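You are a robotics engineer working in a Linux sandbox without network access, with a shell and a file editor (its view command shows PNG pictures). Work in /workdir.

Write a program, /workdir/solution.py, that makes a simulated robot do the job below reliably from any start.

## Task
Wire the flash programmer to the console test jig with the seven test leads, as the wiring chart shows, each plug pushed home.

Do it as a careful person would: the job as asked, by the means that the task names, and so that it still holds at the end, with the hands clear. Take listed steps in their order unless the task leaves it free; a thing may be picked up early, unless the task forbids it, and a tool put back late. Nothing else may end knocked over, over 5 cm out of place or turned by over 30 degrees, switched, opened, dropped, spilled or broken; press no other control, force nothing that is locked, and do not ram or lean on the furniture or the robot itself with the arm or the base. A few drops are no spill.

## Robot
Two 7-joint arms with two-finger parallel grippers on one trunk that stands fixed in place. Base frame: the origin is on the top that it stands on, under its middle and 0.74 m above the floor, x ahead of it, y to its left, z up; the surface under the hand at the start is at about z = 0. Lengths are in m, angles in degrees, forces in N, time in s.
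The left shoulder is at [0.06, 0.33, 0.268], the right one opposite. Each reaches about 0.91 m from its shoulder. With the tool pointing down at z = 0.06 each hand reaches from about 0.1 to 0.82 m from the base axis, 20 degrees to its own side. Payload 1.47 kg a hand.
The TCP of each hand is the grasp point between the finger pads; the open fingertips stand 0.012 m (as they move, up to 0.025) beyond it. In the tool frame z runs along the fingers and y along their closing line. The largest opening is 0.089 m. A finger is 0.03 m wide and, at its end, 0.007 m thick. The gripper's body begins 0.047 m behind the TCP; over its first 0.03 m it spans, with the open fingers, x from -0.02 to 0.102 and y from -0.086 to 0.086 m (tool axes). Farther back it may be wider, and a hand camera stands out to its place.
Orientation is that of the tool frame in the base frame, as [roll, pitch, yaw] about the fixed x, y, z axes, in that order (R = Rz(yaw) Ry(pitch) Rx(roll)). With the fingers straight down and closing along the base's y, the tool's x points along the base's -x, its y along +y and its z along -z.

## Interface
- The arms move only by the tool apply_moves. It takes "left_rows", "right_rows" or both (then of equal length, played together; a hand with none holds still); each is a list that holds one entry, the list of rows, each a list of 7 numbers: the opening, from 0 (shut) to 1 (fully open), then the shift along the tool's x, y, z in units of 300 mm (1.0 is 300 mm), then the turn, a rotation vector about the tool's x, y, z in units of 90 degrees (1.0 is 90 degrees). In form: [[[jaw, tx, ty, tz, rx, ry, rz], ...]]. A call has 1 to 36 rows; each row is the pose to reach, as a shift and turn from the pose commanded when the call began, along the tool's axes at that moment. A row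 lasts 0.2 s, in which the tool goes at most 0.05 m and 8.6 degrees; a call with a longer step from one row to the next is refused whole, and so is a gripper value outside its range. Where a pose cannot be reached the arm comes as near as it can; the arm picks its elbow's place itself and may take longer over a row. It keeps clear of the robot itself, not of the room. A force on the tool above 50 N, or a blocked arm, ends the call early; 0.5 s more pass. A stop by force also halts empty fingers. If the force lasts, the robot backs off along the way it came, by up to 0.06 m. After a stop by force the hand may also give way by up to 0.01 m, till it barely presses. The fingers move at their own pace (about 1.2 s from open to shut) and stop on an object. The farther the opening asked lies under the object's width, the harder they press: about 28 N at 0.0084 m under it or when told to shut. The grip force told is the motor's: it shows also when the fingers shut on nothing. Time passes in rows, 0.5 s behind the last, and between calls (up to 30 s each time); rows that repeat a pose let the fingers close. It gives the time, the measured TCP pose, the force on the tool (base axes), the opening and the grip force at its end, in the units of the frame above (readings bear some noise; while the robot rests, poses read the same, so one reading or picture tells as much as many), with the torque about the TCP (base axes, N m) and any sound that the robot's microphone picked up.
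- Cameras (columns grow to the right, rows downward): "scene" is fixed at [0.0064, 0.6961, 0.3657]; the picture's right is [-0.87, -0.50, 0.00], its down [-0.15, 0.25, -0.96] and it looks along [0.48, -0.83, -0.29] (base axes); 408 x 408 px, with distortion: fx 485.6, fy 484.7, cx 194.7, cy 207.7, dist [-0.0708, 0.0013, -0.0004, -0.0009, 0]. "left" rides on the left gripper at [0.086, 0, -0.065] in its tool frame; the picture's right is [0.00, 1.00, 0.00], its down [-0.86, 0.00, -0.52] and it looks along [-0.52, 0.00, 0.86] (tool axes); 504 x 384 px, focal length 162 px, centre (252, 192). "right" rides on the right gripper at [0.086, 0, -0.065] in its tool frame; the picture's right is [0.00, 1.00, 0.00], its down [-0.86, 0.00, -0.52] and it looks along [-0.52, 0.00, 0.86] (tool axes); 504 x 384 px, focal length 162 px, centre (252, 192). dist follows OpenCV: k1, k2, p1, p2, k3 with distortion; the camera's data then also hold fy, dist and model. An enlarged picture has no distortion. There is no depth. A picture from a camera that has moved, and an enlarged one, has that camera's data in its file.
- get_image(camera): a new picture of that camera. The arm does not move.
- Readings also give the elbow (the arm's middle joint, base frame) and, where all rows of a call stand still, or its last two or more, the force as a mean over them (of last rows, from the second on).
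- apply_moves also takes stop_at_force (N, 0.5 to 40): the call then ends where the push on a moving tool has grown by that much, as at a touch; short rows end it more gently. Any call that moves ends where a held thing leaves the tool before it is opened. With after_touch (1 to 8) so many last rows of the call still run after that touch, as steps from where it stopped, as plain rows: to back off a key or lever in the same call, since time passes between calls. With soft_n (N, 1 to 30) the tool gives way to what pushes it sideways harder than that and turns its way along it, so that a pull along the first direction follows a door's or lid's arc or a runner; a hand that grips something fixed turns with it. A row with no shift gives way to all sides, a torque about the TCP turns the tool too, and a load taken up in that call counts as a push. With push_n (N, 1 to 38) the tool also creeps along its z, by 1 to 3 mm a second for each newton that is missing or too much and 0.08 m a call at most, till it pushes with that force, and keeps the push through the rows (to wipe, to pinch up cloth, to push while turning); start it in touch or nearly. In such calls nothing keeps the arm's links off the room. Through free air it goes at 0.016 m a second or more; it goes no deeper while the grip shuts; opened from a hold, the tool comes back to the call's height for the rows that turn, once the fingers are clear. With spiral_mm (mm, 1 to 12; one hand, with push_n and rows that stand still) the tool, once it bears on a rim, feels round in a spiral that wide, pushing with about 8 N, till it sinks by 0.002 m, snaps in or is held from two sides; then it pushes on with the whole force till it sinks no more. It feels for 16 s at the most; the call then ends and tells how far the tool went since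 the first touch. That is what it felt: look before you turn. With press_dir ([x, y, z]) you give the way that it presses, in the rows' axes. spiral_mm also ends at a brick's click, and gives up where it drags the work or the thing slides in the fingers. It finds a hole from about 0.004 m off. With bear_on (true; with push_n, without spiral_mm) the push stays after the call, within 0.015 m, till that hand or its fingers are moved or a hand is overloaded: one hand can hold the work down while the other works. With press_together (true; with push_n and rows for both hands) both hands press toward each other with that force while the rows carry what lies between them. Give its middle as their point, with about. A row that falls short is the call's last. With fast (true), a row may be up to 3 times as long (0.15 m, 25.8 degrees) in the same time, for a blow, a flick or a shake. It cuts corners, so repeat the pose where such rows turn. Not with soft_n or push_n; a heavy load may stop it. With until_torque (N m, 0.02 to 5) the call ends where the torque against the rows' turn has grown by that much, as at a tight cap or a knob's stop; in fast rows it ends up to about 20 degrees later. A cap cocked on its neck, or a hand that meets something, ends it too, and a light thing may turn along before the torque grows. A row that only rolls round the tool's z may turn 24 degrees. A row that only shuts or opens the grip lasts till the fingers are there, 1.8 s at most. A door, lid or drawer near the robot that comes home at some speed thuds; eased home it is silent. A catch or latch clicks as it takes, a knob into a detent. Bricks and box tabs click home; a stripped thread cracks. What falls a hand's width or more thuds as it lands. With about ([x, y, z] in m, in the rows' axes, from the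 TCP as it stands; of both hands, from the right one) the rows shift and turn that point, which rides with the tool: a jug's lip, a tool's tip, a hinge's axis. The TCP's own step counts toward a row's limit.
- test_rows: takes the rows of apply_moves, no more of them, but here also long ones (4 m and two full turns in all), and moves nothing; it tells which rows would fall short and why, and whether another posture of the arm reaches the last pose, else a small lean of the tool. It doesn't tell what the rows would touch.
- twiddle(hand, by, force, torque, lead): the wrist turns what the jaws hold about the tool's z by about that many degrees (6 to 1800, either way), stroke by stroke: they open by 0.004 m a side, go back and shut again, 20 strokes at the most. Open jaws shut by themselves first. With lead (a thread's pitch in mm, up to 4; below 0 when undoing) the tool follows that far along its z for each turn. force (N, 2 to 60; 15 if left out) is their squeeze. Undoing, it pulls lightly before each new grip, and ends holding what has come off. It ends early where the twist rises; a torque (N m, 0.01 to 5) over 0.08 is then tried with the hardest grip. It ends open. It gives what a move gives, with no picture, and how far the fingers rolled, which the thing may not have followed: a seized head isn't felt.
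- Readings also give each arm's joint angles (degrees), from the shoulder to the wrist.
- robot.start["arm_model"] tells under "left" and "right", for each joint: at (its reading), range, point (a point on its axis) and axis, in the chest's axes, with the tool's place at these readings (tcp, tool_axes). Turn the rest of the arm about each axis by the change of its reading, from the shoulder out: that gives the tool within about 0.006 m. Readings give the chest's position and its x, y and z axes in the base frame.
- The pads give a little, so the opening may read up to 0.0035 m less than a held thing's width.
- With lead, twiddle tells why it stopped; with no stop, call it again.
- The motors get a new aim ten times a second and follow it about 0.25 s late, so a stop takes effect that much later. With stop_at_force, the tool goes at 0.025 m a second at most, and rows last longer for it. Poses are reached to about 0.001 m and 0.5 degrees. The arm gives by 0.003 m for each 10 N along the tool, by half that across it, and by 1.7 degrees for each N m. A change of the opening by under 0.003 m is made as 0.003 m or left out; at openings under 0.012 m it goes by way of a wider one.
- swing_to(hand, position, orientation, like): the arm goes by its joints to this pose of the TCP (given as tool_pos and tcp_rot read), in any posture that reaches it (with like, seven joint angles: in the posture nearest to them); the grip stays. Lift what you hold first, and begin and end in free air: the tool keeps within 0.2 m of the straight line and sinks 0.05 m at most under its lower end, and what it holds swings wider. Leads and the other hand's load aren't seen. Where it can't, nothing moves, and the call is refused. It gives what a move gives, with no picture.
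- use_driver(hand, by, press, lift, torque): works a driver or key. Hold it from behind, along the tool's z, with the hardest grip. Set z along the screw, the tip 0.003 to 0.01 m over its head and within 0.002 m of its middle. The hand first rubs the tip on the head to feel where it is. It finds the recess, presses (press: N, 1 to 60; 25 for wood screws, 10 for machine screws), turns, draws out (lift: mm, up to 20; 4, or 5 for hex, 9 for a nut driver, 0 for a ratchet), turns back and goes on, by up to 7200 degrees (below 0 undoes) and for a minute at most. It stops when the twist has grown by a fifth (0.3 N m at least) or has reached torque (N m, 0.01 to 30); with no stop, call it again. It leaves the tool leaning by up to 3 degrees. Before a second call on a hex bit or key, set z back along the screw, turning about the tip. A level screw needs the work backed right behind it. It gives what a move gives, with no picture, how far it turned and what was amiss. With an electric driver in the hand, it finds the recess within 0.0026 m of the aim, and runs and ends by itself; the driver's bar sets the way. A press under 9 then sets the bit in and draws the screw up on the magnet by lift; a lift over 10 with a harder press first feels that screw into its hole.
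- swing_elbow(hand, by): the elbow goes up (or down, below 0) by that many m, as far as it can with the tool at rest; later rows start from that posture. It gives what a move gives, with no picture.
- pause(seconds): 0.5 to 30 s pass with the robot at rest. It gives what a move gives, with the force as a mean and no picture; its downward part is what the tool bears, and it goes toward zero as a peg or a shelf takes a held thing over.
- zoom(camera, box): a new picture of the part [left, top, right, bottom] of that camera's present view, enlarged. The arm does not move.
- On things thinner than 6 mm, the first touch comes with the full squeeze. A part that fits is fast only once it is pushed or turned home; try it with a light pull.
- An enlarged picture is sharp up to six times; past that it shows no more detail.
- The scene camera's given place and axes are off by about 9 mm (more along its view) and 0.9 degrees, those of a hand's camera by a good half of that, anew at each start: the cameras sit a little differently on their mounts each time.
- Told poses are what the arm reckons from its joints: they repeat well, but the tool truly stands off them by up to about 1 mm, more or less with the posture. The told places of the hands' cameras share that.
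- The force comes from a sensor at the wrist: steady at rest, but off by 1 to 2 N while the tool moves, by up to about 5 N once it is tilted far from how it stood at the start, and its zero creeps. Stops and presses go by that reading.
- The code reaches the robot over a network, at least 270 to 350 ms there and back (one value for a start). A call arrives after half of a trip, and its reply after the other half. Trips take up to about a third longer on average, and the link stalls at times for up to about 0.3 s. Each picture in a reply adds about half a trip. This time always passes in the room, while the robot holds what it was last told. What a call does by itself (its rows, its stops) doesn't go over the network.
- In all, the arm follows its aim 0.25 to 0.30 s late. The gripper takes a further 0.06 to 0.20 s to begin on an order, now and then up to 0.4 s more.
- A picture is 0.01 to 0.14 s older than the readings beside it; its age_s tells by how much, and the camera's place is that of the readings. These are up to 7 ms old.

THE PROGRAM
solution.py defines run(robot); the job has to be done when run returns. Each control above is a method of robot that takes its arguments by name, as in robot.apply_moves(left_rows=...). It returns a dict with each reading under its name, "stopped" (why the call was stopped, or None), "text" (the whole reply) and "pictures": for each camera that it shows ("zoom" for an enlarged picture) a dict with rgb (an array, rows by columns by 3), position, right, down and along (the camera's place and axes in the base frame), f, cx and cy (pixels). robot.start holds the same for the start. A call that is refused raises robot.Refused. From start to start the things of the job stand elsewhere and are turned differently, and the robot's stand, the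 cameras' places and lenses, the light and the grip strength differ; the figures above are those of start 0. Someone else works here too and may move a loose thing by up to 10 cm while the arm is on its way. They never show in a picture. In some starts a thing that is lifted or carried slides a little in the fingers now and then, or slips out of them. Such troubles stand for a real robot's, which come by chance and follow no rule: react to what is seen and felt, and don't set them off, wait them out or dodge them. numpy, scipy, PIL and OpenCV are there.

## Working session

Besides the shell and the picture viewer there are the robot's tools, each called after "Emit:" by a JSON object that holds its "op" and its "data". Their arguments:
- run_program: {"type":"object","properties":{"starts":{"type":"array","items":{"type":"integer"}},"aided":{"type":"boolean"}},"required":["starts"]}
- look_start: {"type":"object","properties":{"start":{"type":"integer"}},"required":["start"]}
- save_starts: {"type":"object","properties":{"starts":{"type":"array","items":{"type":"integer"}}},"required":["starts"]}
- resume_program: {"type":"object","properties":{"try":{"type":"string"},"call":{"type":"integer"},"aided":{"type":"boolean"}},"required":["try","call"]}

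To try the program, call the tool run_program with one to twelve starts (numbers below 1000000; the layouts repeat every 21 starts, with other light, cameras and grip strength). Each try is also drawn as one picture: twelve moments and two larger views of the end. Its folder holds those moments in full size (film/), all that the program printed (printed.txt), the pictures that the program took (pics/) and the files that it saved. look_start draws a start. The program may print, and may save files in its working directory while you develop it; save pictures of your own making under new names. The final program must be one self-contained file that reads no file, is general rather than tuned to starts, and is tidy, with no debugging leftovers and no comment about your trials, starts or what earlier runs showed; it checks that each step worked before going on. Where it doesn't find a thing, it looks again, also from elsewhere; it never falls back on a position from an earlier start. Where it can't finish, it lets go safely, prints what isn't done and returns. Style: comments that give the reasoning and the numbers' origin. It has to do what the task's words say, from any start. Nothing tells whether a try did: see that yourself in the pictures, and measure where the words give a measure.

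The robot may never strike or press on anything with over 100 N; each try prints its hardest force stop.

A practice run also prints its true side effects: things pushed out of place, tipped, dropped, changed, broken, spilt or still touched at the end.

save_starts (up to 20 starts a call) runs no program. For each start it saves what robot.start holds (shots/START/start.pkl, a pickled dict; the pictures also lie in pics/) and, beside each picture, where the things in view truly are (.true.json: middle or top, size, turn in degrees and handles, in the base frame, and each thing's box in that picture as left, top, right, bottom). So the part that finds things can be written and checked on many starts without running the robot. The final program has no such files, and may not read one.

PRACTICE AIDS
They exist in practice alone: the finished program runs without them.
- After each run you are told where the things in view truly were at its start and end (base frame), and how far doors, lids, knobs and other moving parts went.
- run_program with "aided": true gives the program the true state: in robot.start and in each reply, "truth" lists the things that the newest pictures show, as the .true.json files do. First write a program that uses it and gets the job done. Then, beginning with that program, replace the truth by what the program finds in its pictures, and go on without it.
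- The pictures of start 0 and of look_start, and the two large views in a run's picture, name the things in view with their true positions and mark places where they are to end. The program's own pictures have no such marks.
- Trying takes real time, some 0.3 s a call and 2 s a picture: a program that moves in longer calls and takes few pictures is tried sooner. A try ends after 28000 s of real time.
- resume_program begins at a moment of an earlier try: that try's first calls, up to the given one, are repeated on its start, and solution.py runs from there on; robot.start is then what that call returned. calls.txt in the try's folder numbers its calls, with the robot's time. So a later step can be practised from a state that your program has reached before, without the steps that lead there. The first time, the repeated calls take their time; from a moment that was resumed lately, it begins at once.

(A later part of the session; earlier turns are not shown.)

```bash
cd /workdir && head -c 29000 parts/60_job.py
```

```text
# ---------------------------------------------------------------- the job

BOX_NAMES = {"left": "programmer", "right": "jig"}

# Parts of a hand camera's picture that are enlarged: left, top, right, bottom.
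WIDE_VIEW = (84, 50, 420, 306)
FACE_VIEW = (126, 96, 378, 288)
CHART_VIEW = (126, 70, 378, 262)
SURVEY_VIEW = (88, 0, 416, 250)
HOVER_VIEW = (168, 100, 336, 228)
SOCKET_VIEW = (126, 140, 378, 332)
TOP_VIEW = (102, 0, 402, 229)

# Heights of the TCP.  At the first two the fingertips clear the boxes, at the third the loose plugs.
HOVER_Z = 0.095
CARRY_Z = 0.087
DRAG_Z = 0.041

# A plug is held behind its middle, so that its body sticks out 4 mm from the 30 mm wide fingers.
GRIP_BACK = 0.0075
# How far the plug's axis lies beyond the TCP.  The deep grip leaves the fingertips 1.5 mm over the
# bench; the shallow one 4 mm, so that they pass over cables.
DEEP_GRIP = 0.0211
SHALLOW_GRIP = 0.0236
PLUG_OPENING = 0.019        # leaves the fingers room between two plugs in their sockets
CABLE_OPENING = 0.014
PLUG_WIDTHS = 0.0095, 0.0122    # what the opening reads with one plug's body between the pads

# The fingers' and knuckles' outline at PLUG_OPENING, in tool axes.
HAND_OUTLINE = np.array([[x, side * y, z] for x in (-0.016, 0, 0.016) for side in (-1, 1)
                         for y, z in ((0.005, 0.025), (0.0225, 0.0175), (0.026, -0.010), (0.031, -0.019), (0.0365, -0.027))])


@dataclass
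class Grasp:
    """How to take a plug that lies on the bench."""
    middle: np.ndarray
    yaw: float
    roll: float
    depth: float

    @property
    def axes(self):
        return tool_down(self.yaw, 0, self.roll)

    @property
    def tcp(self):
        return self.middle - GRIP_BACK * heading(self.yaw) - self.depth * self.axes[:, 2]


def grip_point(box, index, depth, pin_in):
    """The TCP when the pin of a plug, held at this depth, is pin_in inside a socket."""
    return box.socket(index) + (pin_in - PIN_TIP - GRIP_BACK) * box.inward + depth * UP


def trail(chain, targets):
    """Where a chain lies after its last point is dragged straight to each target: each link follows the next."""
    lengths = apart(chain[1:], chain[:-1])
    chains = np.repeat(chain[None], len(targets), axis=0)
    for part in np.linspace(0, 1, 21)[1:]:
        chains[:, -1] = chain[-1] + part * (targets - chain[-1])
        for index in reversed(range(len(lengths))):
            link = chains[:, index] - chains[:, index + 1]
            chains[:, index] = chains[:, index + 1] + lengths[index] * heading(bearing(link))
    return chains


class Job:
    def __init__(self, robot):
        self.robot, self.sounds = robot, []
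        self.arms = {hand: Arm(robot, hand, self.sounds) for hand in HANDS}
        self.boxes, self.wiring, self.bench = {}, {}, None
        self.home = set()           # (colour, hand) of the plugs that are in
        self.ajar = {}              # how far those stand out that are only partly in
        self.failures = []          # where grips have gone wrong
        self.troubles = Counter()   # and how often each lead has given trouble

    # ---- getting to know the scene

    def calibrate(self, arm, first_look):
        """Find this hand's box, and look at its rings from several sides to correct the camera's mount."""
        arm.travel(Leg(first_look, tool_down(0, 20), 0.0, rest=1))
        view = arm.look(WIDE_VIEW)
        box, sightings = find_box(view, BOX_NAMES[arm.hand])
        shots = [(view.picture, sightings)]
        box.pose, mount, scatter = fit_mount(box, arm.mount, shots)
        for yaw, pitch, back, z in ((0, 22, 0.03, 0.105), (0, 0, 0, 0.10), (45, 10, 0, 0.11), (-12, 12, 0.04, 0.14)):
            yaw *= arm.side
            arm.travel(Leg(at_height(box.pose, z) - back * heading(yaw), tool_down(yaw, pitch), rest=1))
            picture = arm.look(FACE_VIEW).picture
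            shots.append((picture, box.sight_rings(View(picture, mount))))
            if len(shots[-1][1]) < 4:
                raise Trouble(f"the {box.name}'s sockets are not where they seemed to be")
            box.pose, mount, scatter = fit_mount(box, mount, shots)
        note('CAL', arm.hand, box.pose, mount, scatter)
        if scatter > 1.2:       # a good fit leaves under 0.6 pixels
            raise Trouble(f"the views of the {box.name} do not agree")
        box.memorise([View(picture, mount) for picture, _ in shots])
        self.boxes[arm.hand], arm.mount = box, mount

    def look_at_chart(self, arm, offset):
        """The chart leans behind the gap between the boxes."""
        arm.travel(Leg(at_height(self.boxes["left"].pose, 0) + offset, tool_down(0, 28), rest=1))
        self.wiring = read_chart(arm.look(CHART_VIEW), self.boxes)

    def prepare(self):
        def from_several_places(step, arm, places):
            for place in places:
                try:
                    return step(arm, np.array(place))
                except Trouble as trouble:
                    print(f"Looking again: {trouble}")
                    last = trouble
            raise last

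        for arm in self.arms.values():
            arm.park()
        for hand in ("right", "left"):
            arm = self.arms[hand]
            from_several_places(self.calibrate, arm, [(x, arm.side * y, 0.16) for x, y in (
                (0.36, 0.135), (0.33, 0.09), (0.40, 0.2), (0.28, 0.13), (0.43, 0.05), (0.36, 0.27))])
            if hand == "left":
                from_several_places(self.look_at_chart, arm, [(0.05, -0.10, 0.28), (0.02, -0.13, 0.29), (0.02, -0.06, 0.30),
                                                              (-0.03, -0.18, 0.30), (0.09, -0.02, 0.31)])
            arm.park()

    def seat(self, colour, hand):
        """The middle and yaw of a plug that is home."""
        box = self.boxes[hand]
        return box.socket(self.wiring[colour][hand]) - BODY_HALF_LENGTH * box.inward, box.yaw

    def map_bench(self, views):
        self.bench = Bench(views, self.boxes, np.array([0.26, -0.02, 0]), 0.26, 0.48)
        dump(self)

    def survey(self):
        """Look over the bench from both parked hands."""
        views = [self.arms[hand].look(SURVEY_VIEW) for hand in HANDS]
        for hand, view in zip(HANDS, views):
            self.boxes[hand].follow(view)
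            self.arms[hand].bench_colour = np.median(view.rgb, axis=(0, 1))
        self.map_bench(views)

    def survey_from(self, x, z):
        """Add a look from over the middle of the bench."""
        y = np.mean([box.pose[1] for box in self.boxes.values()])
        arm = self.arms["left" if y > 0 else "right"]
        arm.move(Leg(np.array([x, y, z]), rest=1))
        view = arm.look(SURVEY_VIEW)
        arm.park()
        self.map_bench([*self.bench.views[:2], view])

    # ---- planning

    def room(self, points):
        """Whether sets of points (the last axis but one) keep off the boxes, their plugs and the robot's feet."""
        free = np.ones(points.shape[:-1], bool)
        for box in self.boxes.values():
            free &= (box.distance(points) > 0.002) | (points[..., 2] > BOX_TOP + 0.003)
        for middle, yaw in (self.seat(*plug) for plug in self.home):
            for back in (0, 0.015, 0.03):
                free &= (apart(points, middle - back * heading(yaw)) > 0.012) | (points[..., 2] > SOCKET_Z + 0.01)
        for foot, radius in ROBOT_FEET:
            free &= apart(points, foot) > radius + 0.01
        return free.all(-1)

    def failed_at(self, point):
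        return sum(apart(point, place) < 0.012 for place in self.failures)

    def plug_grasp(self, arm, end, bold):
        """The way to take a plug where it lies, or None; bold also tries one that other leads hem in."""
        bench, middle, yaw = self.bench, end.position, end.yaw
        clearance = bench.clearance(end.colour, np.array([middle + PIN_TIP * heading(yaw), middle - 0.045 * heading(yaw)]))

        def gap(back, front, half_width):
            return bench.at(clearance, patch(middle, yaw, back, front, half_width, 0.001)).min()

        thick = ndimage.minimum_filter(clearance == 0, 7).astype(np.float32)
        crowded = bench.at(thick, patch(middle, yaw, -0.026, 0.012, 0.022)).max() > 0
        covered = gap(-0.02, 0.008, 0.001) == 0
        depth = DEEP_GRIP if gap(-0.024, 0.009, 0.017) > 0 else SHALLOW_GRIP
        if bold or not (covered or crowded or self.failed_at(middle) >= 2):
            for roll in (0, 10, -10):       # leaning the hand away gets it nearer to a box
                grasp = Grasp(middle, yaw, roll, SHALLOW_GRIP if roll else depth)
                if (any(arm.can_reach(grasp.tcp, yaw, turned_over) for turned_over in WRIST_RANGES)
                        and self.room(grasp.tcp + HAND_OUTLINE @ grasp.axes.T)):
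                    return grasp
        note('NOGRASP', end.colour, middle, 'covered' * int(covered), 'crowded' * int(crowded), 'reach' * int(arm.best_reach(middle) < 0))
        return None

    def places(self, arm, turned_over, colour, cable):
        """A grid of places to which a hand may bring a lead that has this much cable up to its other end."""
        points = self.bench.points[::10, ::10].reshape(-1, 3)
        good = (arm.reach(points, turned_over) > 0.005) & (np.abs(points[:, 1]) < 0.4)
        good &= ~ndimage.maximum_filter(self.bench.bulky[::10, ::10], 9).ravel()
        for hand, box in self.boxes.items():
            good &= (box.distance(points) > 0.075) & (points[:, 0] < box.pose[0])
            good &= SIDE[hand] * (points[:, 1] - box.pose[1]) < 0.21       # the leads' own part of the bench
            if (colour, hand) in self.home:
                good &= apart(points, self.seat(colour, hand)[0]) < cable - 0.03
        return points[good]

    def rate_places(self, arm, clearance, middles, yaws):
        """How well plugs would lie at these poses for a hand to take them; 1 is the best.

        Other leads close behind a plug count too: they lift its cable and tip it onto its pin.
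        """
        def free(back, front, enough):
            return np.minimum(self.bench.at(clearance, patch(middles, yaws, back, front, 0, 0.008)).min(-1) / enough, 1)

        rating = 0.75 * free(-0.024, 0.016, 0.02) + 0.25 * free(-0.064, -0.032, 0.008)
        rating -= 30 * np.maximum(0.025 - arm.best_reach(middles), 0)
        for box in self.boxes.values():
            rating -= 30 * np.maximum(0.07 - box.distance(middles), 0)
        return rating

    def plan_draw(self, end, taker):
        """Where to pinch a cable and drag it, for its plug to come to lie well for the hand taker.

        Returns (arm, point, yaw, target), or None.
        """
        bench, plans = self.bench, []
        clearance = bench.clearance(end.colour, end.path)
        for index in range(9, LEAD_LINKS - 30, 3):
            point, yaw = end.path[index], bearing(end.path[index - 2] - end.path[index + 2])
            arm = max(self.arms.values(), key=lambda arm: min(arm.best_reach(point), 0.01) + 0.001 * (arm is taker))
            turned_over = bool(arm.reach(point, False) <= 0)
            gap = bench.at(clearance, patch(point, yaw, -0.017, 0.017, 0)).min()
            shown = bench.at(bench.shares[end.colour], end.path[index - 2:index + 3]).min()
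            hand = at_height(point, FINGERTIP) + HAND_OUTLINE @ tool_down(yaw).T
            targets = self.places(arm, turned_over, end.colour, (LEAD_LINKS - index) * LINK)
            # A cable can be pulled, but hardly pushed.
            targets = targets[(apart(targets, point) > 0.04) & (apart(targets, point) < 0.2)
                              & (np.abs(wrap(bearing(point - targets) - yaw)) < 95)
                              & (arm.reach((targets + point) / 2, turned_over) > 0)]
            if arm.best_reach(point) < 0 or gap < 0.005 or shown < 0.2 or not self.room(hand) or not len(targets):
                continue
            chains = trail(end.path[np.r_[0, 6:index + 1:3]], targets)
            ratings = (self.rate_places(taker, clearance, chains[:, 0], bearing(chains[:, 0] - chains[:, 1]))
                       + 2 * min(gap / 0.016, 1) - 2 * apart(targets, point) - 2 * index * LINK - self.failed_at(point))
            plans.append((ratings.max(), (arm, point, yaw, targets[ratings.argmax()])))
            note('   plan', index, gap, ratings.max(), targets[ratings.argmax()], chains[ratings.argmax(), 0])
        return max(plans, key=lambda plan: plan[0])[1] if plans else None

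    def loose_leads(self):
        """For each unfinished lead its (end, hand) pairs.

        Leads near the boxes come first, before others hang over them; one that keeps failing waits a round.
        """
        def nearness(pair):
            return pair[0].position[0] if pair[0].seen else 0.3

        leads = []
        for colour in COLOURS:
            hands = [hand for hand in HANDS if (colour, hand) not in self.home]
            if hands and self.troubles[colour] < 12:
                ends = self.bench.loose_ends(colour, [self.seat(colour, hand) for hand in HANDS if hand not in hands])
                pairs = zip(sorted(ends, key=lambda end: -end.position[1]), hands)
                leads += [sorted(pairs, key=nearness, reverse=True)] * bool(ends)
        return sorted(leads, key=lambda lead: (self.troubles[lead[0][0].colour] // 4, -nearness(lead[0])))

    def first_step(self, unseen_too, bold=False):
        """The most urgent step that the map allows, as (method, arm, place, ..., colour), or None."""
        for lead in self.loose_leads():
            for end, hand in lead:
                grasp = end.seen and self.plug_grasp(self.arms[hand], end, bold)
                if grasp:
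                    return self.connect, self.arms[hand], end.position, grasp, end.colour
            for end, hand in sorted(lead, key=lambda pair: not pair[0].seen):
                if not (end.seen or unseen_too):
                    note('UNSEEN', end.colour)
                    return None
                plan = self.plan_draw(end, self.arms[hand])
                if plan:
                    note('seen' if end.seen else 'unseen')
                    return self.draw, *plan, end.colour
        return None

    def next_step(self):
        """Look, if need be from several places, and choose what to do."""
        if self.ajar:
            (colour, hand), gap = self.ajar.popitem()
            return self.push_again, self.arms[hand], self.seat(colour, hand)[0], gap, colour
        self.survey()
        step = self.first_step(unseen_too=False)
        for x, z in ((0.375, 0.29), (0.30, 0.22), (0.40, 0.18)):
            if step is None:
                self.survey_from(x, z)
                step = self.first_step(unseen_too=True)
        return step or self.first_step(unseen_too=True, bold=True)

    # ---- handling

    def hover(self, arm, point, yaw, opening):
        """A close look at a point of the bench, with the hand ready to come down on it."""
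        legs = arm.way_to(at_height(point + 0.008 * heading(yaw), HOVER_Z), yaw)
        legs[1].opening = opening
        arm.travel(*legs[1:])
        return Bench([arm.look(HOVER_VIEW)], self.boxes, point, 0.08, 0.08)

    def lower(self, arm, position, axes=None):
        """Come straight down, slowly enough to stop at whatever is in the way."""
        arm.move(Leg(at_height(position, arm.position[2] - 0.005), axes), Leg(position, step=0.005, rest=1), stop_at_force=8)
        if np.linalg.norm(arm.position - position) > 0.0045:
            raise Trouble(f"the {arm.hand} hand met something on its way down")

    def grip(self, arm, least, most):
        arm.move(Leg(opening=0.0, rest=2), loaded=True)
        if not least < arm.width < most:
            raise Trouble(f"the {arm.hand} fingers shut to {arm.width * 1000:.1f} mm")

    def let_go(self, arm):
        """Take the load off, open and rise."""
        arm.carrying = False
        arm.move(Leg(arm.position, arm.axes, rest=1), Leg(opening=PLUG_OPENING, rest=1),
                 Leg(arm.position + 0.02 * UP, step=0.01), Leg(at_height(arm.position, max(arm.position[2], 0.14))),
                 loaded=True)

    def draw(self, arm, point, yaw, target, colour):
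        """Pinch a cable and drag it, so that its plug comes out into the open."""
        turned_over = bool(arm.reach(point, False) <= 0)
        least, most = WRIST_RANGES[turned_over]
        bend = wrap(bearing(point - target) - yaw)
        # The fingers grip as well either way round, so the wrist can keep to the middle of its range.
        yaw += 180 * (abs(arm.wrist_turn(yaw, point, turned_over) - (least + most) / 2) > 90)
        arm.get_ready((point, yaw))
        close = self.hover(arm, point, yaw, CABLE_OPENING)
        strength, point, yaw = close.fit_cable(colour, point, yaw)
        note('cable', strength, point, yaw)
        if strength < 0.45:
            raise Trouble(f"the {colour} cable is no longer there")
        point = close.views[0].on_level(close.views[0].project(point), CABLE_RADIUS)
        self.lower(arm, at_height(point, FINGERTIP), tool_down(yaw))
        self.grip(arm, 0.001, 0.005)
        turn = np.clip(arm.wrist_turn(yaw + bend, target, turned_over), least + 10, most - 10)
        last_yaw = bearing(target - arm.shoulder) + arm.side * turn
        # At about 8 N a taut lead would pull its other plug out, or the box along.
        arm.move(*arm.way_to(at_height(target, DRAG_Z), last_yaw, step=0.008), Leg(at_height(target, DRAG_Z - 0.006)),
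                 stop_at_force=3.5)
        if arm.stopped:
            raise Trouble(f"the {colour} lead did not come along")
        self.let_go(arm)

    def pick(self, arm, grasp, colour):
        close = self.hover(arm, grasp.middle, grasp.yaw, PLUG_OPENING)
        plugs = [plug for plug in close.plugs(colour) if apart(plug[1], grasp.middle) < 0.015 and plug[0] > 0.4]
        note('hover', plugs)
        if not plugs:
            raise Trouble(f"the {colour} plug is no longer there")
        # The survey, which has traced the cable, is the surer about which end is the pin.
        turn = (plugs[0][2] - grasp.yaw + 90) % 180 - 90
        grasp.middle, grasp.yaw = close.fit_plug(colour, plugs[0][1], grasp.yaw + turn)
        note('fit', grasp.middle, grasp.yaw)
        self.lower(arm, grasp.tcp, grasp.axes)
        self.grip(arm, *PLUG_WIDTHS)
        arm.carrying = True

    def put_down(self, arm, colour):
        """Lay the held plug on a bare spot near by, drawing its cable out straight behind it."""
        clearance = self.bench.clearance(colour, np.array([arm.position, arm.position + 0.04 * arm.axes[:, 0]]))
        places = self.places(arm, arm.turned_over, colour, CABLE_LENGTH)
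        yaws = arm.side * np.arange(45.0, 136, 15)[:, None]
        ratings = (self.rate_places(arm, clearance, places, yaws) + arm.can_reach(places, yaws, arm.turned_over)
                   - 2 * apart(places, arm.position) + arm.side * places[:, 1] - np.abs(yaws - arm.side * 80) / 400)
        turn, place = np.unravel_index(ratings.argmax(), ratings.shape)
        spot = Grasp(places[place], yaws[turn, 0], 0, SHALLOW_GRIP)
        note('put down', spot.middle, spot.yaw, ratings.max())
        arm.travel(*arm.way_to(at_height(spot.tcp - 0.02 * heading(spot.yaw), CARRY_Z), spot.yaw, step=0.02),
                   Leg(spot.tcp + 0.015 * UP, step=0.02))
        arm.move(Leg(spot.tcp, step=0.005), stop_at_force=5)
        self.let_go(arm)

    def connect(self, arm, middle, grasp, colour):
        """Take a plug and push it home."""
        box, index = self.boxes[arm.hand], self.wiring[colour][arm.hand]
        arm.get_ready((grasp.tcp, grasp.yaw), (grip_point(box, index, 0, 0), box.yaw))
        self.pick(arm, grasp, colour)
        view = self.approach(arm, box, index)
        held = lattice(arm.position + (grasp.depth - 0.003) * arm.axes[:, 2], arm.axes[:, 1], arm.axes[:, 0],
                       span(0.002, 0.0005), span(0.013, 0.0005))
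        if not looks_like(colour, view.sample(held), arm.bench_colour):
            raise Trouble(f"the plug in the {arm.hand} hand does not look {colour}")
        self.enter(arm, box, index, grasp.depth)
        self.push_in(arm, colour, grip_point(box, index, grasp.depth, 0))

    def push_again(self, arm, middle, gap, colour):
        """Take a plug that stands out of its socket, and push it home."""
        box, index = self.boxes[arm.hand], self.wiring[colour][arm.hand]
        arm.get_ready((middle, box.yaw))
        arm.move(Leg(opening=PLUG_OPENING))
        self.approach(arm, box, index)
        self.lower(arm, grip_point(box, index, DEEP_GRIP, PIN_TIP - BODY_HALF_LENGTH - gap), tool_down(box.yaw))
        self.grip(arm, *PLUG_WIDTHS)
        arm.carrying = True
        self.push_in(arm, colour, grip_point(box, index, DEEP_GRIP, 0))

    def approach(self, arm, box, index):
        """Go over the place in front of a socket and find the box anew from there."""
        arm.travel(*arm.way_to(at_height(grip_point(box, index, 0, -0.012), CARRY_Z), box.yaw, step=0.02))
        view = arm.look(SOCKET_VIEW)
        box.refine(view)
        return view

    def enter(self, arm, box, index, depth):
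        """Feel the held plug's pin into its socket, up to where the spring contact begins, some 6 mm in."""
        def tcp(pin_in, rise=0.0):
            return grip_point(box, index, depth + rise, pin_in)

        def probe(rise):
            arm.move(Leg(tcp(-0.004, rise), step=0.005), Leg(tcp(0.0085, rise), step=0.002, rest=2), stop_at_force=9)
            note('entry', index, rise, (arm.position - tcp(0)) @ box.inward, (arm.position - tcp(0)) @ box.rightward, (arm.position - tcp(0))[2], arm.force)
            return (arm.position - tcp(0)) @ box.inward

        self.lower(arm, tcp(-0.007, 0.001), tool_down(box.yaw))
        # The fingers centre the plug sideways, but it may sit higher or lower between them.
        reached = {}
        for rise in (0.001, 0.004, -0.002, -0.005, 0.007, -0.008):
            reached[rise] = probe(rise)
            if reached[rise] > min(0.0042, min(reached.values()) + 0.003):
                return
            arm.move(Leg(tcp(-0.005, rise), step=0.005), loaded=True)
        if probe(max(reached, key=reached.get)) < min(reached.values()) + 0.002:
            arm.move(Leg(tcp(-0.012), step=0.005), loaded=True)
            raise Trouble(f"the pin did not find its socket in the {box.name}")

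    def push_in(self, arm, colour, mouth):
        """Push a plug home while the other hand holds the box.  mouth is the TCP with the pin's tip at the socket."""
        box, index, holder = self.boxes[arm.hand], self.wiring[colour][arm.hand], self.arms[OTHER[arm.hand]]
        try:
            self.hold(holder, box, index)
            self.push(arm, box, index, mouth)
            self.home.add((colour, arm.hand))
            arm.carrying = False
            arm.move(Leg(opening=PLUG_OPENING), loaded=True)
        finally:
            if arm.carrying:
                arm.move(Leg(arm.position - 0.022 * box.inward, tool_down(box.yaw), step=0.004), loaded=True)
            self.release(holder, box)
        self.let_go(arm)

    def hold(self, arm, box, index):
        """Press a box onto the bench with the shut fingers; on its own it slides sooner than a plug goes in.

        The hand leans far to its own side, with its camera uppermost, which leaves 2 cm both to the plugging
        hand and to the chart.  It keeps to the box's inner third, since the jig carries a circuit board beyond it.
        """
        inboard = -arm.side * box.rightward
        beside = (box.socket(index) - box.socket(SOCKETS // 2)) @ inboard + 0.085
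        axes = tool_down(box.yaw + arm.side * 71, -52)
        touch = (at_height(box.pose, BOX_TOP) + np.clip(beside, 0.05, 0.1) * inboard
                 + np.interp(beside, [0.11, 0.15], [0.032, 0.06]) * box.inward)
        spot = touch - axes @ [-0.016, 0, FINGERTIP] + 0.004 * UP
        arm.travel(Leg(spot + 0.085 * inboard + 0.04 * UP, axes, 0.0), Leg(spot + 0.01 * UP, step=0.025),
                   Leg(spot, step=0.006, rest=1))
        # Under load the arm gives outwards, so pressing a little towards its shoulder makes the push upright.
        way = 0.4 * heading(bearing(arm.shoulder - spot)) - UP
        arm.move(Leg(rest=10), push_n=27, press_dir=(way / np.linalg.norm(way) @ arm.axes).tolist(), bear_on=True)
        note('hold', arm.position - spot, arm.force, np.round(arm.joints))
        if arm.stopped or arm.force[2] < 12 or arm.position[2] < spot[2] - 0.015:
            raise Trouble(f"the {arm.hand} hand could not hold the {box.name}")

    def release(self, arm, box):
        """Take the holding hand back by the way it came."""
        above = arm.position + 0.02 * UP
        arm.move(Leg(above, step=0.01), Leg(above - 0.085 * arm.side * box.rightward + 0.025 * UP, step=0.03),
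                 Leg(*arm.pose_at(PARKED), rest=1))

    def push(self, arm, box, index, mouth):
        """Push till the plug snaps in, at about 14 N.

        The arm acts as a spring of 1.7 N per mm, so aiming beyond the seat sets the force.  As it gives, it also
        bears down on the plug, unless the aim rises by 0.4 of that way.  A plug that sits askew in the fingers
        jams; it is rocked about the socket, first the way that its pin's height suggests.
        """
        start = arm.position + (0.0105 - (arm.position - mouth) @ box.inward) * box.inward
        pitches = (9, 18, -8) if start[2] > mouth[2] - 0.0005 else (-6, -12, 9)
        heard = len(self.sounds)
        for pitch, beyond in ((0, 0.010), (0, 0.014), *((pitch, 0.012) for pitch in pitches)):
            axes = tool_down(box.yaw, pitch)
            aim = box.socket(index) + axes @ tool_down(box.yaw).T @ (start - box.socket(index))
            arm.move(Leg(aim + beyond * (box.inward + 0.4 * UP), axes, step=0.002, rest=2), loaded=True)
            note('push', pitch, beyond, (arm.position - mouth) @ box.inward, arm.force, 'T' * arm.turned_over, ' '.join(self.sounds[heard:]))
            if "snap" in self.sounds[heard:] or arm.stopped:
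                break
        arm.move(Leg(arm.position - 0.001 * box.inward, step=0.004, rest=2), loaded=True)
        note('eased', (arm.position - mouth) @ box.inward, arm.force)
        if self.sounds[heard:][-1:] != ["snap"]:
            raise Trouble(f"the plug did not snap into the {box.name}")

    def recover(self, arm, colour):
        """Free the hand after a step has failed, without dropping a plug."""
        if arm.carrying and arm.width > 0.002:
            try:
                return self.put_down(arm, colour)
            except (Trouble, self.robot.Refused) as trouble:
                print(f"While laying the {colour} plug down: {trouble}")
        self.let_go(arm)

    def inspect(self, arm):
        """Check the plugs of this hand's box: aslant for sockets that are empty, from above for plugs that stand out."""
        box = self.boxes[arm.hand]
        box.follow(arm.look(SURVEY_VIEW))
        arm.travel(Leg(at_height(box.pose, 0.135) + 0.07 * box.inward, tool_down(0), 0.0, rest=1))
        top = arm.look(TOP_VIEW)
        box.follow(top)
        arm.travel(Leg(at_height(box.pose, 0.11), rest=1))
        empty = [index for index, _, _ in box.sight_rings(arm.look(FACE_VIEW), 0.004)]
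        arm.park()
        for colour in COLOURS:
            plug, index = (colour, arm.hand), self.wiring[colour][arm.hand]
            fit, gap = box.standing_out(top, index)
            note('inspect', plug, plug in self.home, index in empty, fit, gap)
            if plug in self.home and (index in empty or fit < 0.4):
                print(f"The {colour} plug has come out of the {box.name}.")
                self.home.remove(plug)
            elif plug in self.home and gap > 0.0035:
                print(f"The {colour} plug stands out of the {box.name}.")
                self.home.remove(plug)
                self.ajar[plug] = gap

    def work(self):
        self.prepare()
        for _ in range(34):
            if len(self.home) == len(HANDS) * SOCKETS or "pop" in self.sounds:
                self.sounds.clear()
                for arm in self.arms.values():
                    self.inspect(arm)
            step = len(self.home) < len(HANDS) * SOCKETS and self.next_step()
            if not step:
                return
            method, arm, place, *details = step
            note('STEP', method.__name__, arm.hand, place, details)
            try:
                method(arm, place, *details)
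            except (Trouble, self.robot.Refused) as trouble:
                print(f"Trying again: {trouble}")
                self.failures.append(place)
                self.troubles[details[-1]] += 1
                self.recover(arm, details[-1])
            arm.park()
            self.arms[OTHER[arm.hand]].park()


def run(robot):
    job = Job(robot)
    try:
        job.work()
    except (Trouble, robot.Refused) as trouble:
        print(f"Stopped: {trouble}")
    missing = [f"{c
```

```bash
cd /workdir && tail -c +29001 parts/60_job.py; cat dev/rec.py
```

```text
olour} in the {BOX_NAMES[hand]}" for colour in COLOURS for hand in HANDS if (colour, hand) not in job.home]
    print(f"Not done: {', '.join(missing)}" if missing else "All fourteen plugs are home.")


# ---- development recorder (not part of the final program)
import time as _time, builtins as _b
_log = open('log.txt', 'w')
np.set_printoptions(precision=4, suppress=True, linewidth=200)
def note(*a):
    _log.write(' '.join(('%.4f' % x if isinstance(x, (float, np.floating)) else str(x)) for x in a) + '\n'); _log.flush()
def print(*a):
    note('PRINT', *a)
    if str(a[0]).startswith(('Not', 'All')): _b.print(a[0][:60])
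class _Rec:
    def __init__(s, r): s._r = r; s.start = r.start; s.Refused = r.Refused; s.n = 0; s.pics = 0; s.t0 = _time.time(); s.cpu = _time.process_time()
    def __getattr__(s, name):
        f = getattr(s._r, name)
        def g(**kw):
            c = _time.process_time() - s.cpu
            try: r = f(**kw)
            except s._r.Refused as e:
                note('  REFUSED', name, str(e)[:300]); raise
            s.n += 1; s.cpu = _time.process_time()
            if name in ('zoom', 'get_image'):
                note(f'  #{s.n} pic {s.pics} {kw["camera"]} {kw.get("box")} cpu {c:.1f}'); s.pics += 1
            elif 'time' in r:
                h = kw.get('hand') or ('left' if 'left_rows' in kw else 'right')
                ex = [l for l in r['text'].split('\n') if not l.startswith(('left_', 'right_', 'chest', 'time', 'left joints', 'right joints', 'stops so'))]
                note(f'  #{s.n} {name[:5]} {h[0]} t={r["time"]} real={_time.time()-s.t0:.0f} cpu {c:.1f}', r[h+'_tool_pos'], r[h+'_tcp_rot'], 'F', r.get(h+'_mean force', r[h+'_wrist_force']), 'w', r[h+'_grip_width'], 'el', r[h+'_elbow'][1], 'j', [round(x) for x in r[h+'_joint angles'][4:]], [e[:110] for e in ex] or '')
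            return r
        return g
_run = run
def run(robot):
    try: _run(_Rec(robot))
    except BaseException:
        import traceback; note(traceback.format_exc()); raise
_dumps = []
def dump(job):
    import pickle
    if not _dumps:
        pickle.dump(({h: a.mount for h, a in job.arms.items()}, {h: (b.pose, b.labels, b.top) for h, b in job.boxes.items()}), open('cal.pkl', 'wb'))
    _dumps.append(dict(pic=job.robot.pics - 2, n=len(job.bench.views), troubles=dict(job.troubles), poses={h: b.pose.copy() for h, b in job.boxes.items()}, home=set(job.home), failures=list(job.failures), wiring=job.wiring))
    pickle.dump(_dumps, open('surveys.pkl', 'wb'))
    note('SURVEY', len(_dumps) - 1, 'h', len(job.home))
```

```bash
cd /workdir && cat parts/30_box.py parts/40_chart.py
```

```text
# ---------------------------------------------------------------- boxes

# Brightness of a socket against the distance from its middle (mm): a bright ring on the
# dark programmer, a black one on the cream jig, each round a dark hole.
RING_RADII = [0, 2.0, 2.2, 3.6, 3.8, 6.9, 7.1]
RING_SHADES = {"programmer": [0, 0, 0.5, 0.5, 1, 1, 0.15], "jig": [0.1, 0.1, 0.6, 0.6, 0, 0, 1]}
FACE_STEP = 0.00025         # pixel size of a rectified front face
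TOP_STEP = 0.001            # and of a rectified top
LABEL_RISE = 0.0148         # a socket's name stands this far over it


def ring_template(name, step, half=0.0085):
    offsets = span(half, step) * 1000
    shades = np.interp(np.hypot(*np.meshgrid(offsets, offsets)), RING_RADII, RING_SHADES[name])
    return cv2.GaussianBlur(shades.astype(np.float32), (0, 0), 1.5)


class Box:
    """The programmer or the jig.  pose is x, y of its middle socket and the yaw in which plugs go in."""

    def __init__(self, name, pose):
        self.name, self.pose = name, np.array(pose, float)
        self.labels, self.top = [], None

    @property
    def yaw(self):
        return self.pose[2]

    @property
    def inward(self):
        return heading(self.yaw)

    @property
    def rightward(self):
        return heading(self.yaw - 90)

    def socket(self, index):
        """The mouth of a socket, counted from the left."""
        return at_height(self.pose, SOCKET_Z) + (index - SOCKETS // 2) * SOCKET_PITCH * self.rightward

    def distance(self, points):
        """From points to the box, as seen from above."""
        offsets = points - at_height(self.pose, 0) - self.inward * BOX_DEPTH / 2
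        return np.hypot(np.maximum(np.abs(offsets @ self.inward) - BOX_DEPTH / 2, 0),
                        np.maximum(np.abs(offsets @ self.rightward) - BOX_HALF_LENGTH, 0))

    def face(self, middle, half_width, half_height):
        return lattice(middle, self.rightward, -UP, span(half_width, FACE_STEP), span(half_height, FACE_STEP))

    def top_strip(self, margin=0.0):
        """The front of the top, which repeats the sockets' names in large letters."""
        return lattice(at_height(self.pose, BOX_TOP) + 0.010 * self.inward, self.rightward, -self.inward,
                       span(0.106 + margin, TOP_STEP), span(0.010 + margin, TOP_STEP))

    def memorise(self, views):
        """Keep the looks of the lettering.  Plugs never hide it, so the box can be found again by it."""
        def merged(points):
            patches = [np.where(view.shows(points), view.grey(points), np.nan) for view in views
                       if view.shows(points).mean() > 0.7]
            # Leaning to the brighter pictures drops the black fingers, which hide a part in some.
            ranked = np.sort(np.nan_to_num([patch / np.nanmedian(patch) for patch in patches]), axis=0)
            return ranked[-2].astype(np.float32)

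        self.labels = [merged(self.face(self.socket(index) + LABEL_RISE * UP, 0.013, 0.006))
                       for index in range(SOCKETS)]
        self.top = merged(self.top_strip())

    def spot(self, view, middle, template, reach):
        """Search the face round a point for a template: the score, and the point where it lies."""
        half_height, half_width = (np.array(template.shape) - 1) / 2 * FACE_STEP + reach
        score, (right, down) = best_match(view.grey(self.face(middle, half_width, half_height)), template)
        return score, middle + (right * self.rightward - down * UP) * FACE_STEP

    def sight(self, view, templates, rise, reach=0.012):
        """(socket, height over it, pixel) for each socket whose template is in plain view."""
        found = [(index, *self.spot(view, self.socket(index) + rise * UP, template, reach))
                 for index, template in enumerate(templates)]
        return [(index, rise, view.project(point)) for index, score, point in found if score > 0.8]

    def sight_rings(self, view, reach=0.012):
        return self.sight(view, [ring_template(self.name, FACE_STEP)] * SOCKETS, 0.0, reach)

    def misses(self, view, sightings):
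        """How far, in pixels, the sightings lie from where this pose puts them."""
        points = np.array([self.socket(index) + rise * UP for index, rise, _ in sightings])
        return view.project(points) - np.array([pixel for _, _, pixel in sightings])

    def follow(self, view):
        """Find the box again in a view from above; it may have been moved by a hand's width."""
        def lettering(image):
            return cv2.GaussianBlur(image, (0, 0), 1) - cv2.GaussianBlur(image, (0, 0), 4)

        def search(turn, reach):
            trial = Box(self.name, self.pose + [0, 0, turn])
            points = trial.top_strip(reach)
            # What is hidden is replaced by a faint chequer, which matches nothing.
            chequer = np.indices(points.shape[:2], np.float32).sum(0) % 2
            image = np.where(view.shows(points) & ~view.behind_fingers(points), lettering(view.grey(points)), chequer)
            score, (right, down) = best_match(image, lettering(self.top)[3:-3])
            trial.pose[:2] += (right * trial.rightward - down * trial.inward)[:2] * TOP_STEP
            return score, trial.pose

        score, pose = max((search(turn, 0.012) for turn in span(3, 0.5)), key=lambda entry: entry[0])
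        note('follow', self.name, score, pose - self.pose)
        if score < 0.58:        # in its place the lettering scores 0.65 and more
            far_score, far_pose = max((search(turn, 0.13) for turn in span(36, 1.5)), key=lambda entry: entry[0])
            note('MOVED?', self.name, far_score, far_pose - self.pose)
            pose = far_pose if far_score > max(0.55, score + 0.1) else self.pose
        self.pose = pose

    def standing_out(self, view, index):
        """From straight above: how well a plug's outline fits in front of a socket, and how far it is from home."""
        out = np.arange(0.001, 0.05, 0.0005)
        rgb = view.sample(lattice(self.socket(index) + 0.003 * UP, self.rightward, -self.inward, span(0.011, 0.0005), out))
        beside = np.median(rgb[:, [0, 1, -2, -1]], axis=(0, 1))
        contrast = np.median(rgb[(out > 0.015) & (out < 0.023), 16:-16], axis=(0, 1)) - beside
        widths = np.clip((rgb - beside) @ contrast / max(contrast @ contrast, 100) * 2 - 0.4, 0, 1).sum(1)
        gaps = np.arange(-0.003, 0.014, 0.0005)
        # Pin, body, cone and cable: their widths against the distance from the body's front, in mm.
        outlines = [np.interp((out - gap) * 1000, [0, 0.5, 24, 24.5, 34, 34.5], [2, 12, 12, 8, 4.8, 3.2]) for gap in gaps]
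        fits = np.corrcoef(widths + 1e-3 * out, outlines)[0, 1:]
        return fits.max(), gaps[fits.argmax()]

    def refine(self, view):
        """Fit the pose to the empty sockets and to the names over the sockets in a close view."""
        # The jig's numbers are narrow; cut to size, more of them show beside the fingers.
        labels = [label[:, 28:-28] if self.name == "jig" else label for label in self.labels]
        sightings = self.sight(view, labels, LABEL_RISE) + self.sight_rings(view)

        def misses(pose):       # the last entry holds the yaw where few sockets show
            return np.r_[Box(self.name, pose).misses(view, sightings).ravel(), 0.3 * (pose[2] - self.yaw)]

        while len(sightings) >= 2:
            fit = least_squares(misses, self.pose, x_scale=[1e-3, 1e-3, 0.3])
            errors = np.linalg.norm(fit.fun[:-1].reshape(-1, 2), axis=1)
            note('refine', self.name, fit.x - self.pose, len(errors), errors.max())
            if errors.max() < 2:
                self.pose = fit.x
                return
            del sightings[errors.argmax()]
        raise Trouble(f"the {self.name} is not where it was")


def find_box(view, name):
    """Find a row of seven sockets anywhere in a picture: the box, and the sightings of its rings.

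    The picture is laid on upright planes at several distances, where rings come out round; as
    their height is known, each ring found gives a place on the bench.
    """
    step, rings = 0.0006, []
    template = ring_template(name, step)
    for x in np.arange(0.10, 0.38, 0.015) + view.position[0]:
        plane = lattice(np.array([x, view.position[1], SOCKET_Z]), heading(-90), -UP, span(0.33, step), span(0.02, step))
        scores = cv2.matchTemplate(view.grey(plane), template, cv2.TM_CCOEFF_NORMED)
        for row, column in np.argwhere((scores > 0.55) & (scores == ndimage.maximum_filter(scores, 15))):
            point = plane[row + len(template) // 2, column + len(template) // 2]
            rings.append((scores[row, column], view.on_level(view.project(point), SOCKET_Z)))
    kept = []
    for score, point in sorted(rings, key=lambda ring: -ring[0]):
        if all(np.linalg.norm(point - other) > 0.006 for _, other in kept):
            kept.append((score, point))
    scores, points = np.array([score for score, _ in kept]), np.array([point for _, point in kept])
    best_score, best = 0.7, None
    for left in points:
        for right in points:
            yaw = wrap(bearing(right - left) + 90)
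            # Before the camera is corrected the row's length may be off by a tenth and more.
            if abs(yaw) < 35 and abs(np.linalg.norm(right - left) / (SOCKETS - 1) / SOCKET_PITCH - 1) < 0.15:
                near = np.linalg.norm(np.linspace(left, right, SOCKETS)[:, None] - points, axis=2) < 0.003
                row = (near * scores).max(1)
                if row.min() > 0 and row.mean() > best_score:
                    best_score, best = row.mean(), points[(near * scores).argmax(1)]
    if best is None:
        raise Trouble(f"the {name} was not found")
    box = Box(name, [*best.mean(0)[:2], wrap(bearing(best[-1] - best[0]) + 90)])
    return box, [(index, 0.0, pixel) for index, pixel in enumerate(view.project(best))]


def fit_mount(box, mount, shots):
    """Fit the box's pose and the camera's mount to the rings of several (picture, sightings).

    Returns both and the scatter in pixels.  A weak pull towards the told mount, which is good to
    some 5 mm and 0.01 rad, settles what few pictures leave open.
    """
    def misses(values):
        trial = Box(box.name, values[:3])
        parts = [trial.misses(View(picture, values[3:]), sightings).ravel() for picture, sightings in shots]
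        return np.concatenate(parts + [values[3:6] / 0.008, values[6:] / 0.012])

    fit = least_squares(misses, np.r_[box.pose, mount], loss="soft_l1", x_scale=[1e-3, 1e-3, 0.3] + [2e-3] * 6)
    return fit.x[:3], fit.x[3:], np.percentile(np.abs(fit.fun[:-6]), 85)



# ---------------------------------------------------------------- chart

def nearest_hue(hue):
    """For each pixel the index of the nearest of the leads' hues."""
    return np.argmin([np.abs(wrap(hue - known)) for known in HUES.values()], axis=0)


def find_bars(rgb):
    """The two ends, in pixels, of each coloured bar of the chart."""
    paper = np.median(rgb[rgb.min(2) > np.percentile(rgb.min(2), 60)], axis=0)
    hue, saturation, value = cv2.split(cv2.cvtColor((rgb / paper).astype(np.float32), cv2.COLOR_RGB2HSV))
    bars = {}
    for index, colour in enumerate(HUES):
        mask = (nearest_hue(hue) == index) & (saturation > 0.35) & (value > 0.25)
        mask = ndimage.binary_closing(ndimage.binary_opening(mask, np.ones((5, 5))), np.ones((1, 121)))
        blobs, count = ndimage.label(mask)
        if not count:
            raise Trouble(f"the chart's {colour} bar was not found")
        rows, columns = np.nonzero(blobs == np.bincount(blobs.ravel())[1:].argmax() + 1)
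        line = np.polyfit(columns, rows, 1)
        # The hand cameras see the chart upside down, so its left end has the larger column.
        bars[colour] = np.array([[column, np.polyval(line, column)] for column in (columns.max(), columns.min())])
    return bars


def word_shape(ink):
    """A word (bright on dark), cut to its outline and scaled to one size for comparing."""
    ink = ink - np.median(ink)
    blobs, _ = ndimage.label(ink > 0.45 * np.percentile(ink, 99.5))
    rim = np.r_[0, blobs[0], blobs[-1], blobs[:, 0], blobs[:, -1]]
    rows, columns = np.nonzero(~np.isin(blobs, rim))
    if len(rows) < 20:
        return np.zeros(40 * 20)
    shape = cv2.resize(ink[rows.min():rows.max() + 1, columns.min():columns.max() + 1], (40, 20))
    shape = cv2.GaussianBlur(shape, (0, 0), 1.2).ravel()
    return (shape - shape.mean()) / np.linalg.norm(shape - shape.mean())


def read_chart(view, boxes):
    """The wiring, as {colour: {hand: socket}}.

    Each row of the chart has a socket's name, a bar in the lead's colour and a socket's number.
    The words are read by comparing them with those on the boxes, which are in the same type.
    """
    bars = find_bars(view.rgb)
    order = sorted(bars, key=lambda colour: -bars[colour][:, 1].mean())
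    gaps = -np.diff([bars[colour][:, 1].mean() for colour in order])
    slots = np.r_[0, np.cumsum(np.round(gaps / max(gaps.min(), 1)))].astype(int)
    # Chart coordinates: a bar runs from 0 to 1, and rows lie 1 apart.
    to_picture, _ = cv2.findHomography(np.array([[end, slot] for slot in slots for end in (0.0, 1.0)]),
                                       np.vstack([bars[colour] for colour in order]))

    def cell(slot, left, right):
        points = np.dstack(np.meshgrid(np.arange(left, right, 0.003), slot + span(0.5, 0.025)))
        pixels = cv2.perspectiveTransform(points, to_picture).astype(np.float32)
        return cv2.remap(view.rgb, pixels, None, cv2.INTER_LINEAR, borderMode=cv2.BORDER_REPLICATE).mean(2)

    columns = {"left": (-0.34, -0.02), "right": (1.04, 1.26)}
    names = {hand: np.array([word_shape(label if box.name == "programmer" else -label) for label in box.labels])
             for hand, box in boxes.items()}
    best_fit, wiring = 0.5, None
    # The black and the white row may lie above, between or below the coloured ones.
    for first in range(slots[-1] - SOCKETS + 1, 1):
        rows = range(first, first + SOCKETS)
        plain = sorted(set(rows) - set(slots), key=lambda slot: np.median(cell(slot, 0, 1)[12:-12]))
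        colours = dict(zip([*slots, *plain], [*order, "black", "white"]))
        sockets, fit = {}, 1.0
        for hand in HANDS:
            likeness = np.array([word_shape(-cell(slot, *columns[hand])) for slot in rows]) @ names[hand].T
            pairs = linear_sum_assignment(likeness, maximize=True)
            sockets[hand], fit = pairs[1], min(fit, likeness[pairs].min())
            note('chart', first, hand, likeness[pairs], np.sort(likeness, 1)[:, -2])
        if fit > best_fit:
            best_fit = fit
            wiring = {colours[slot]: {hand: int(sockets[hand][slot - first]) for hand in HANDS} for slot in rows}
    if wiring is None:
        raise Trouble("the chart could not be read")
    return wiring
```

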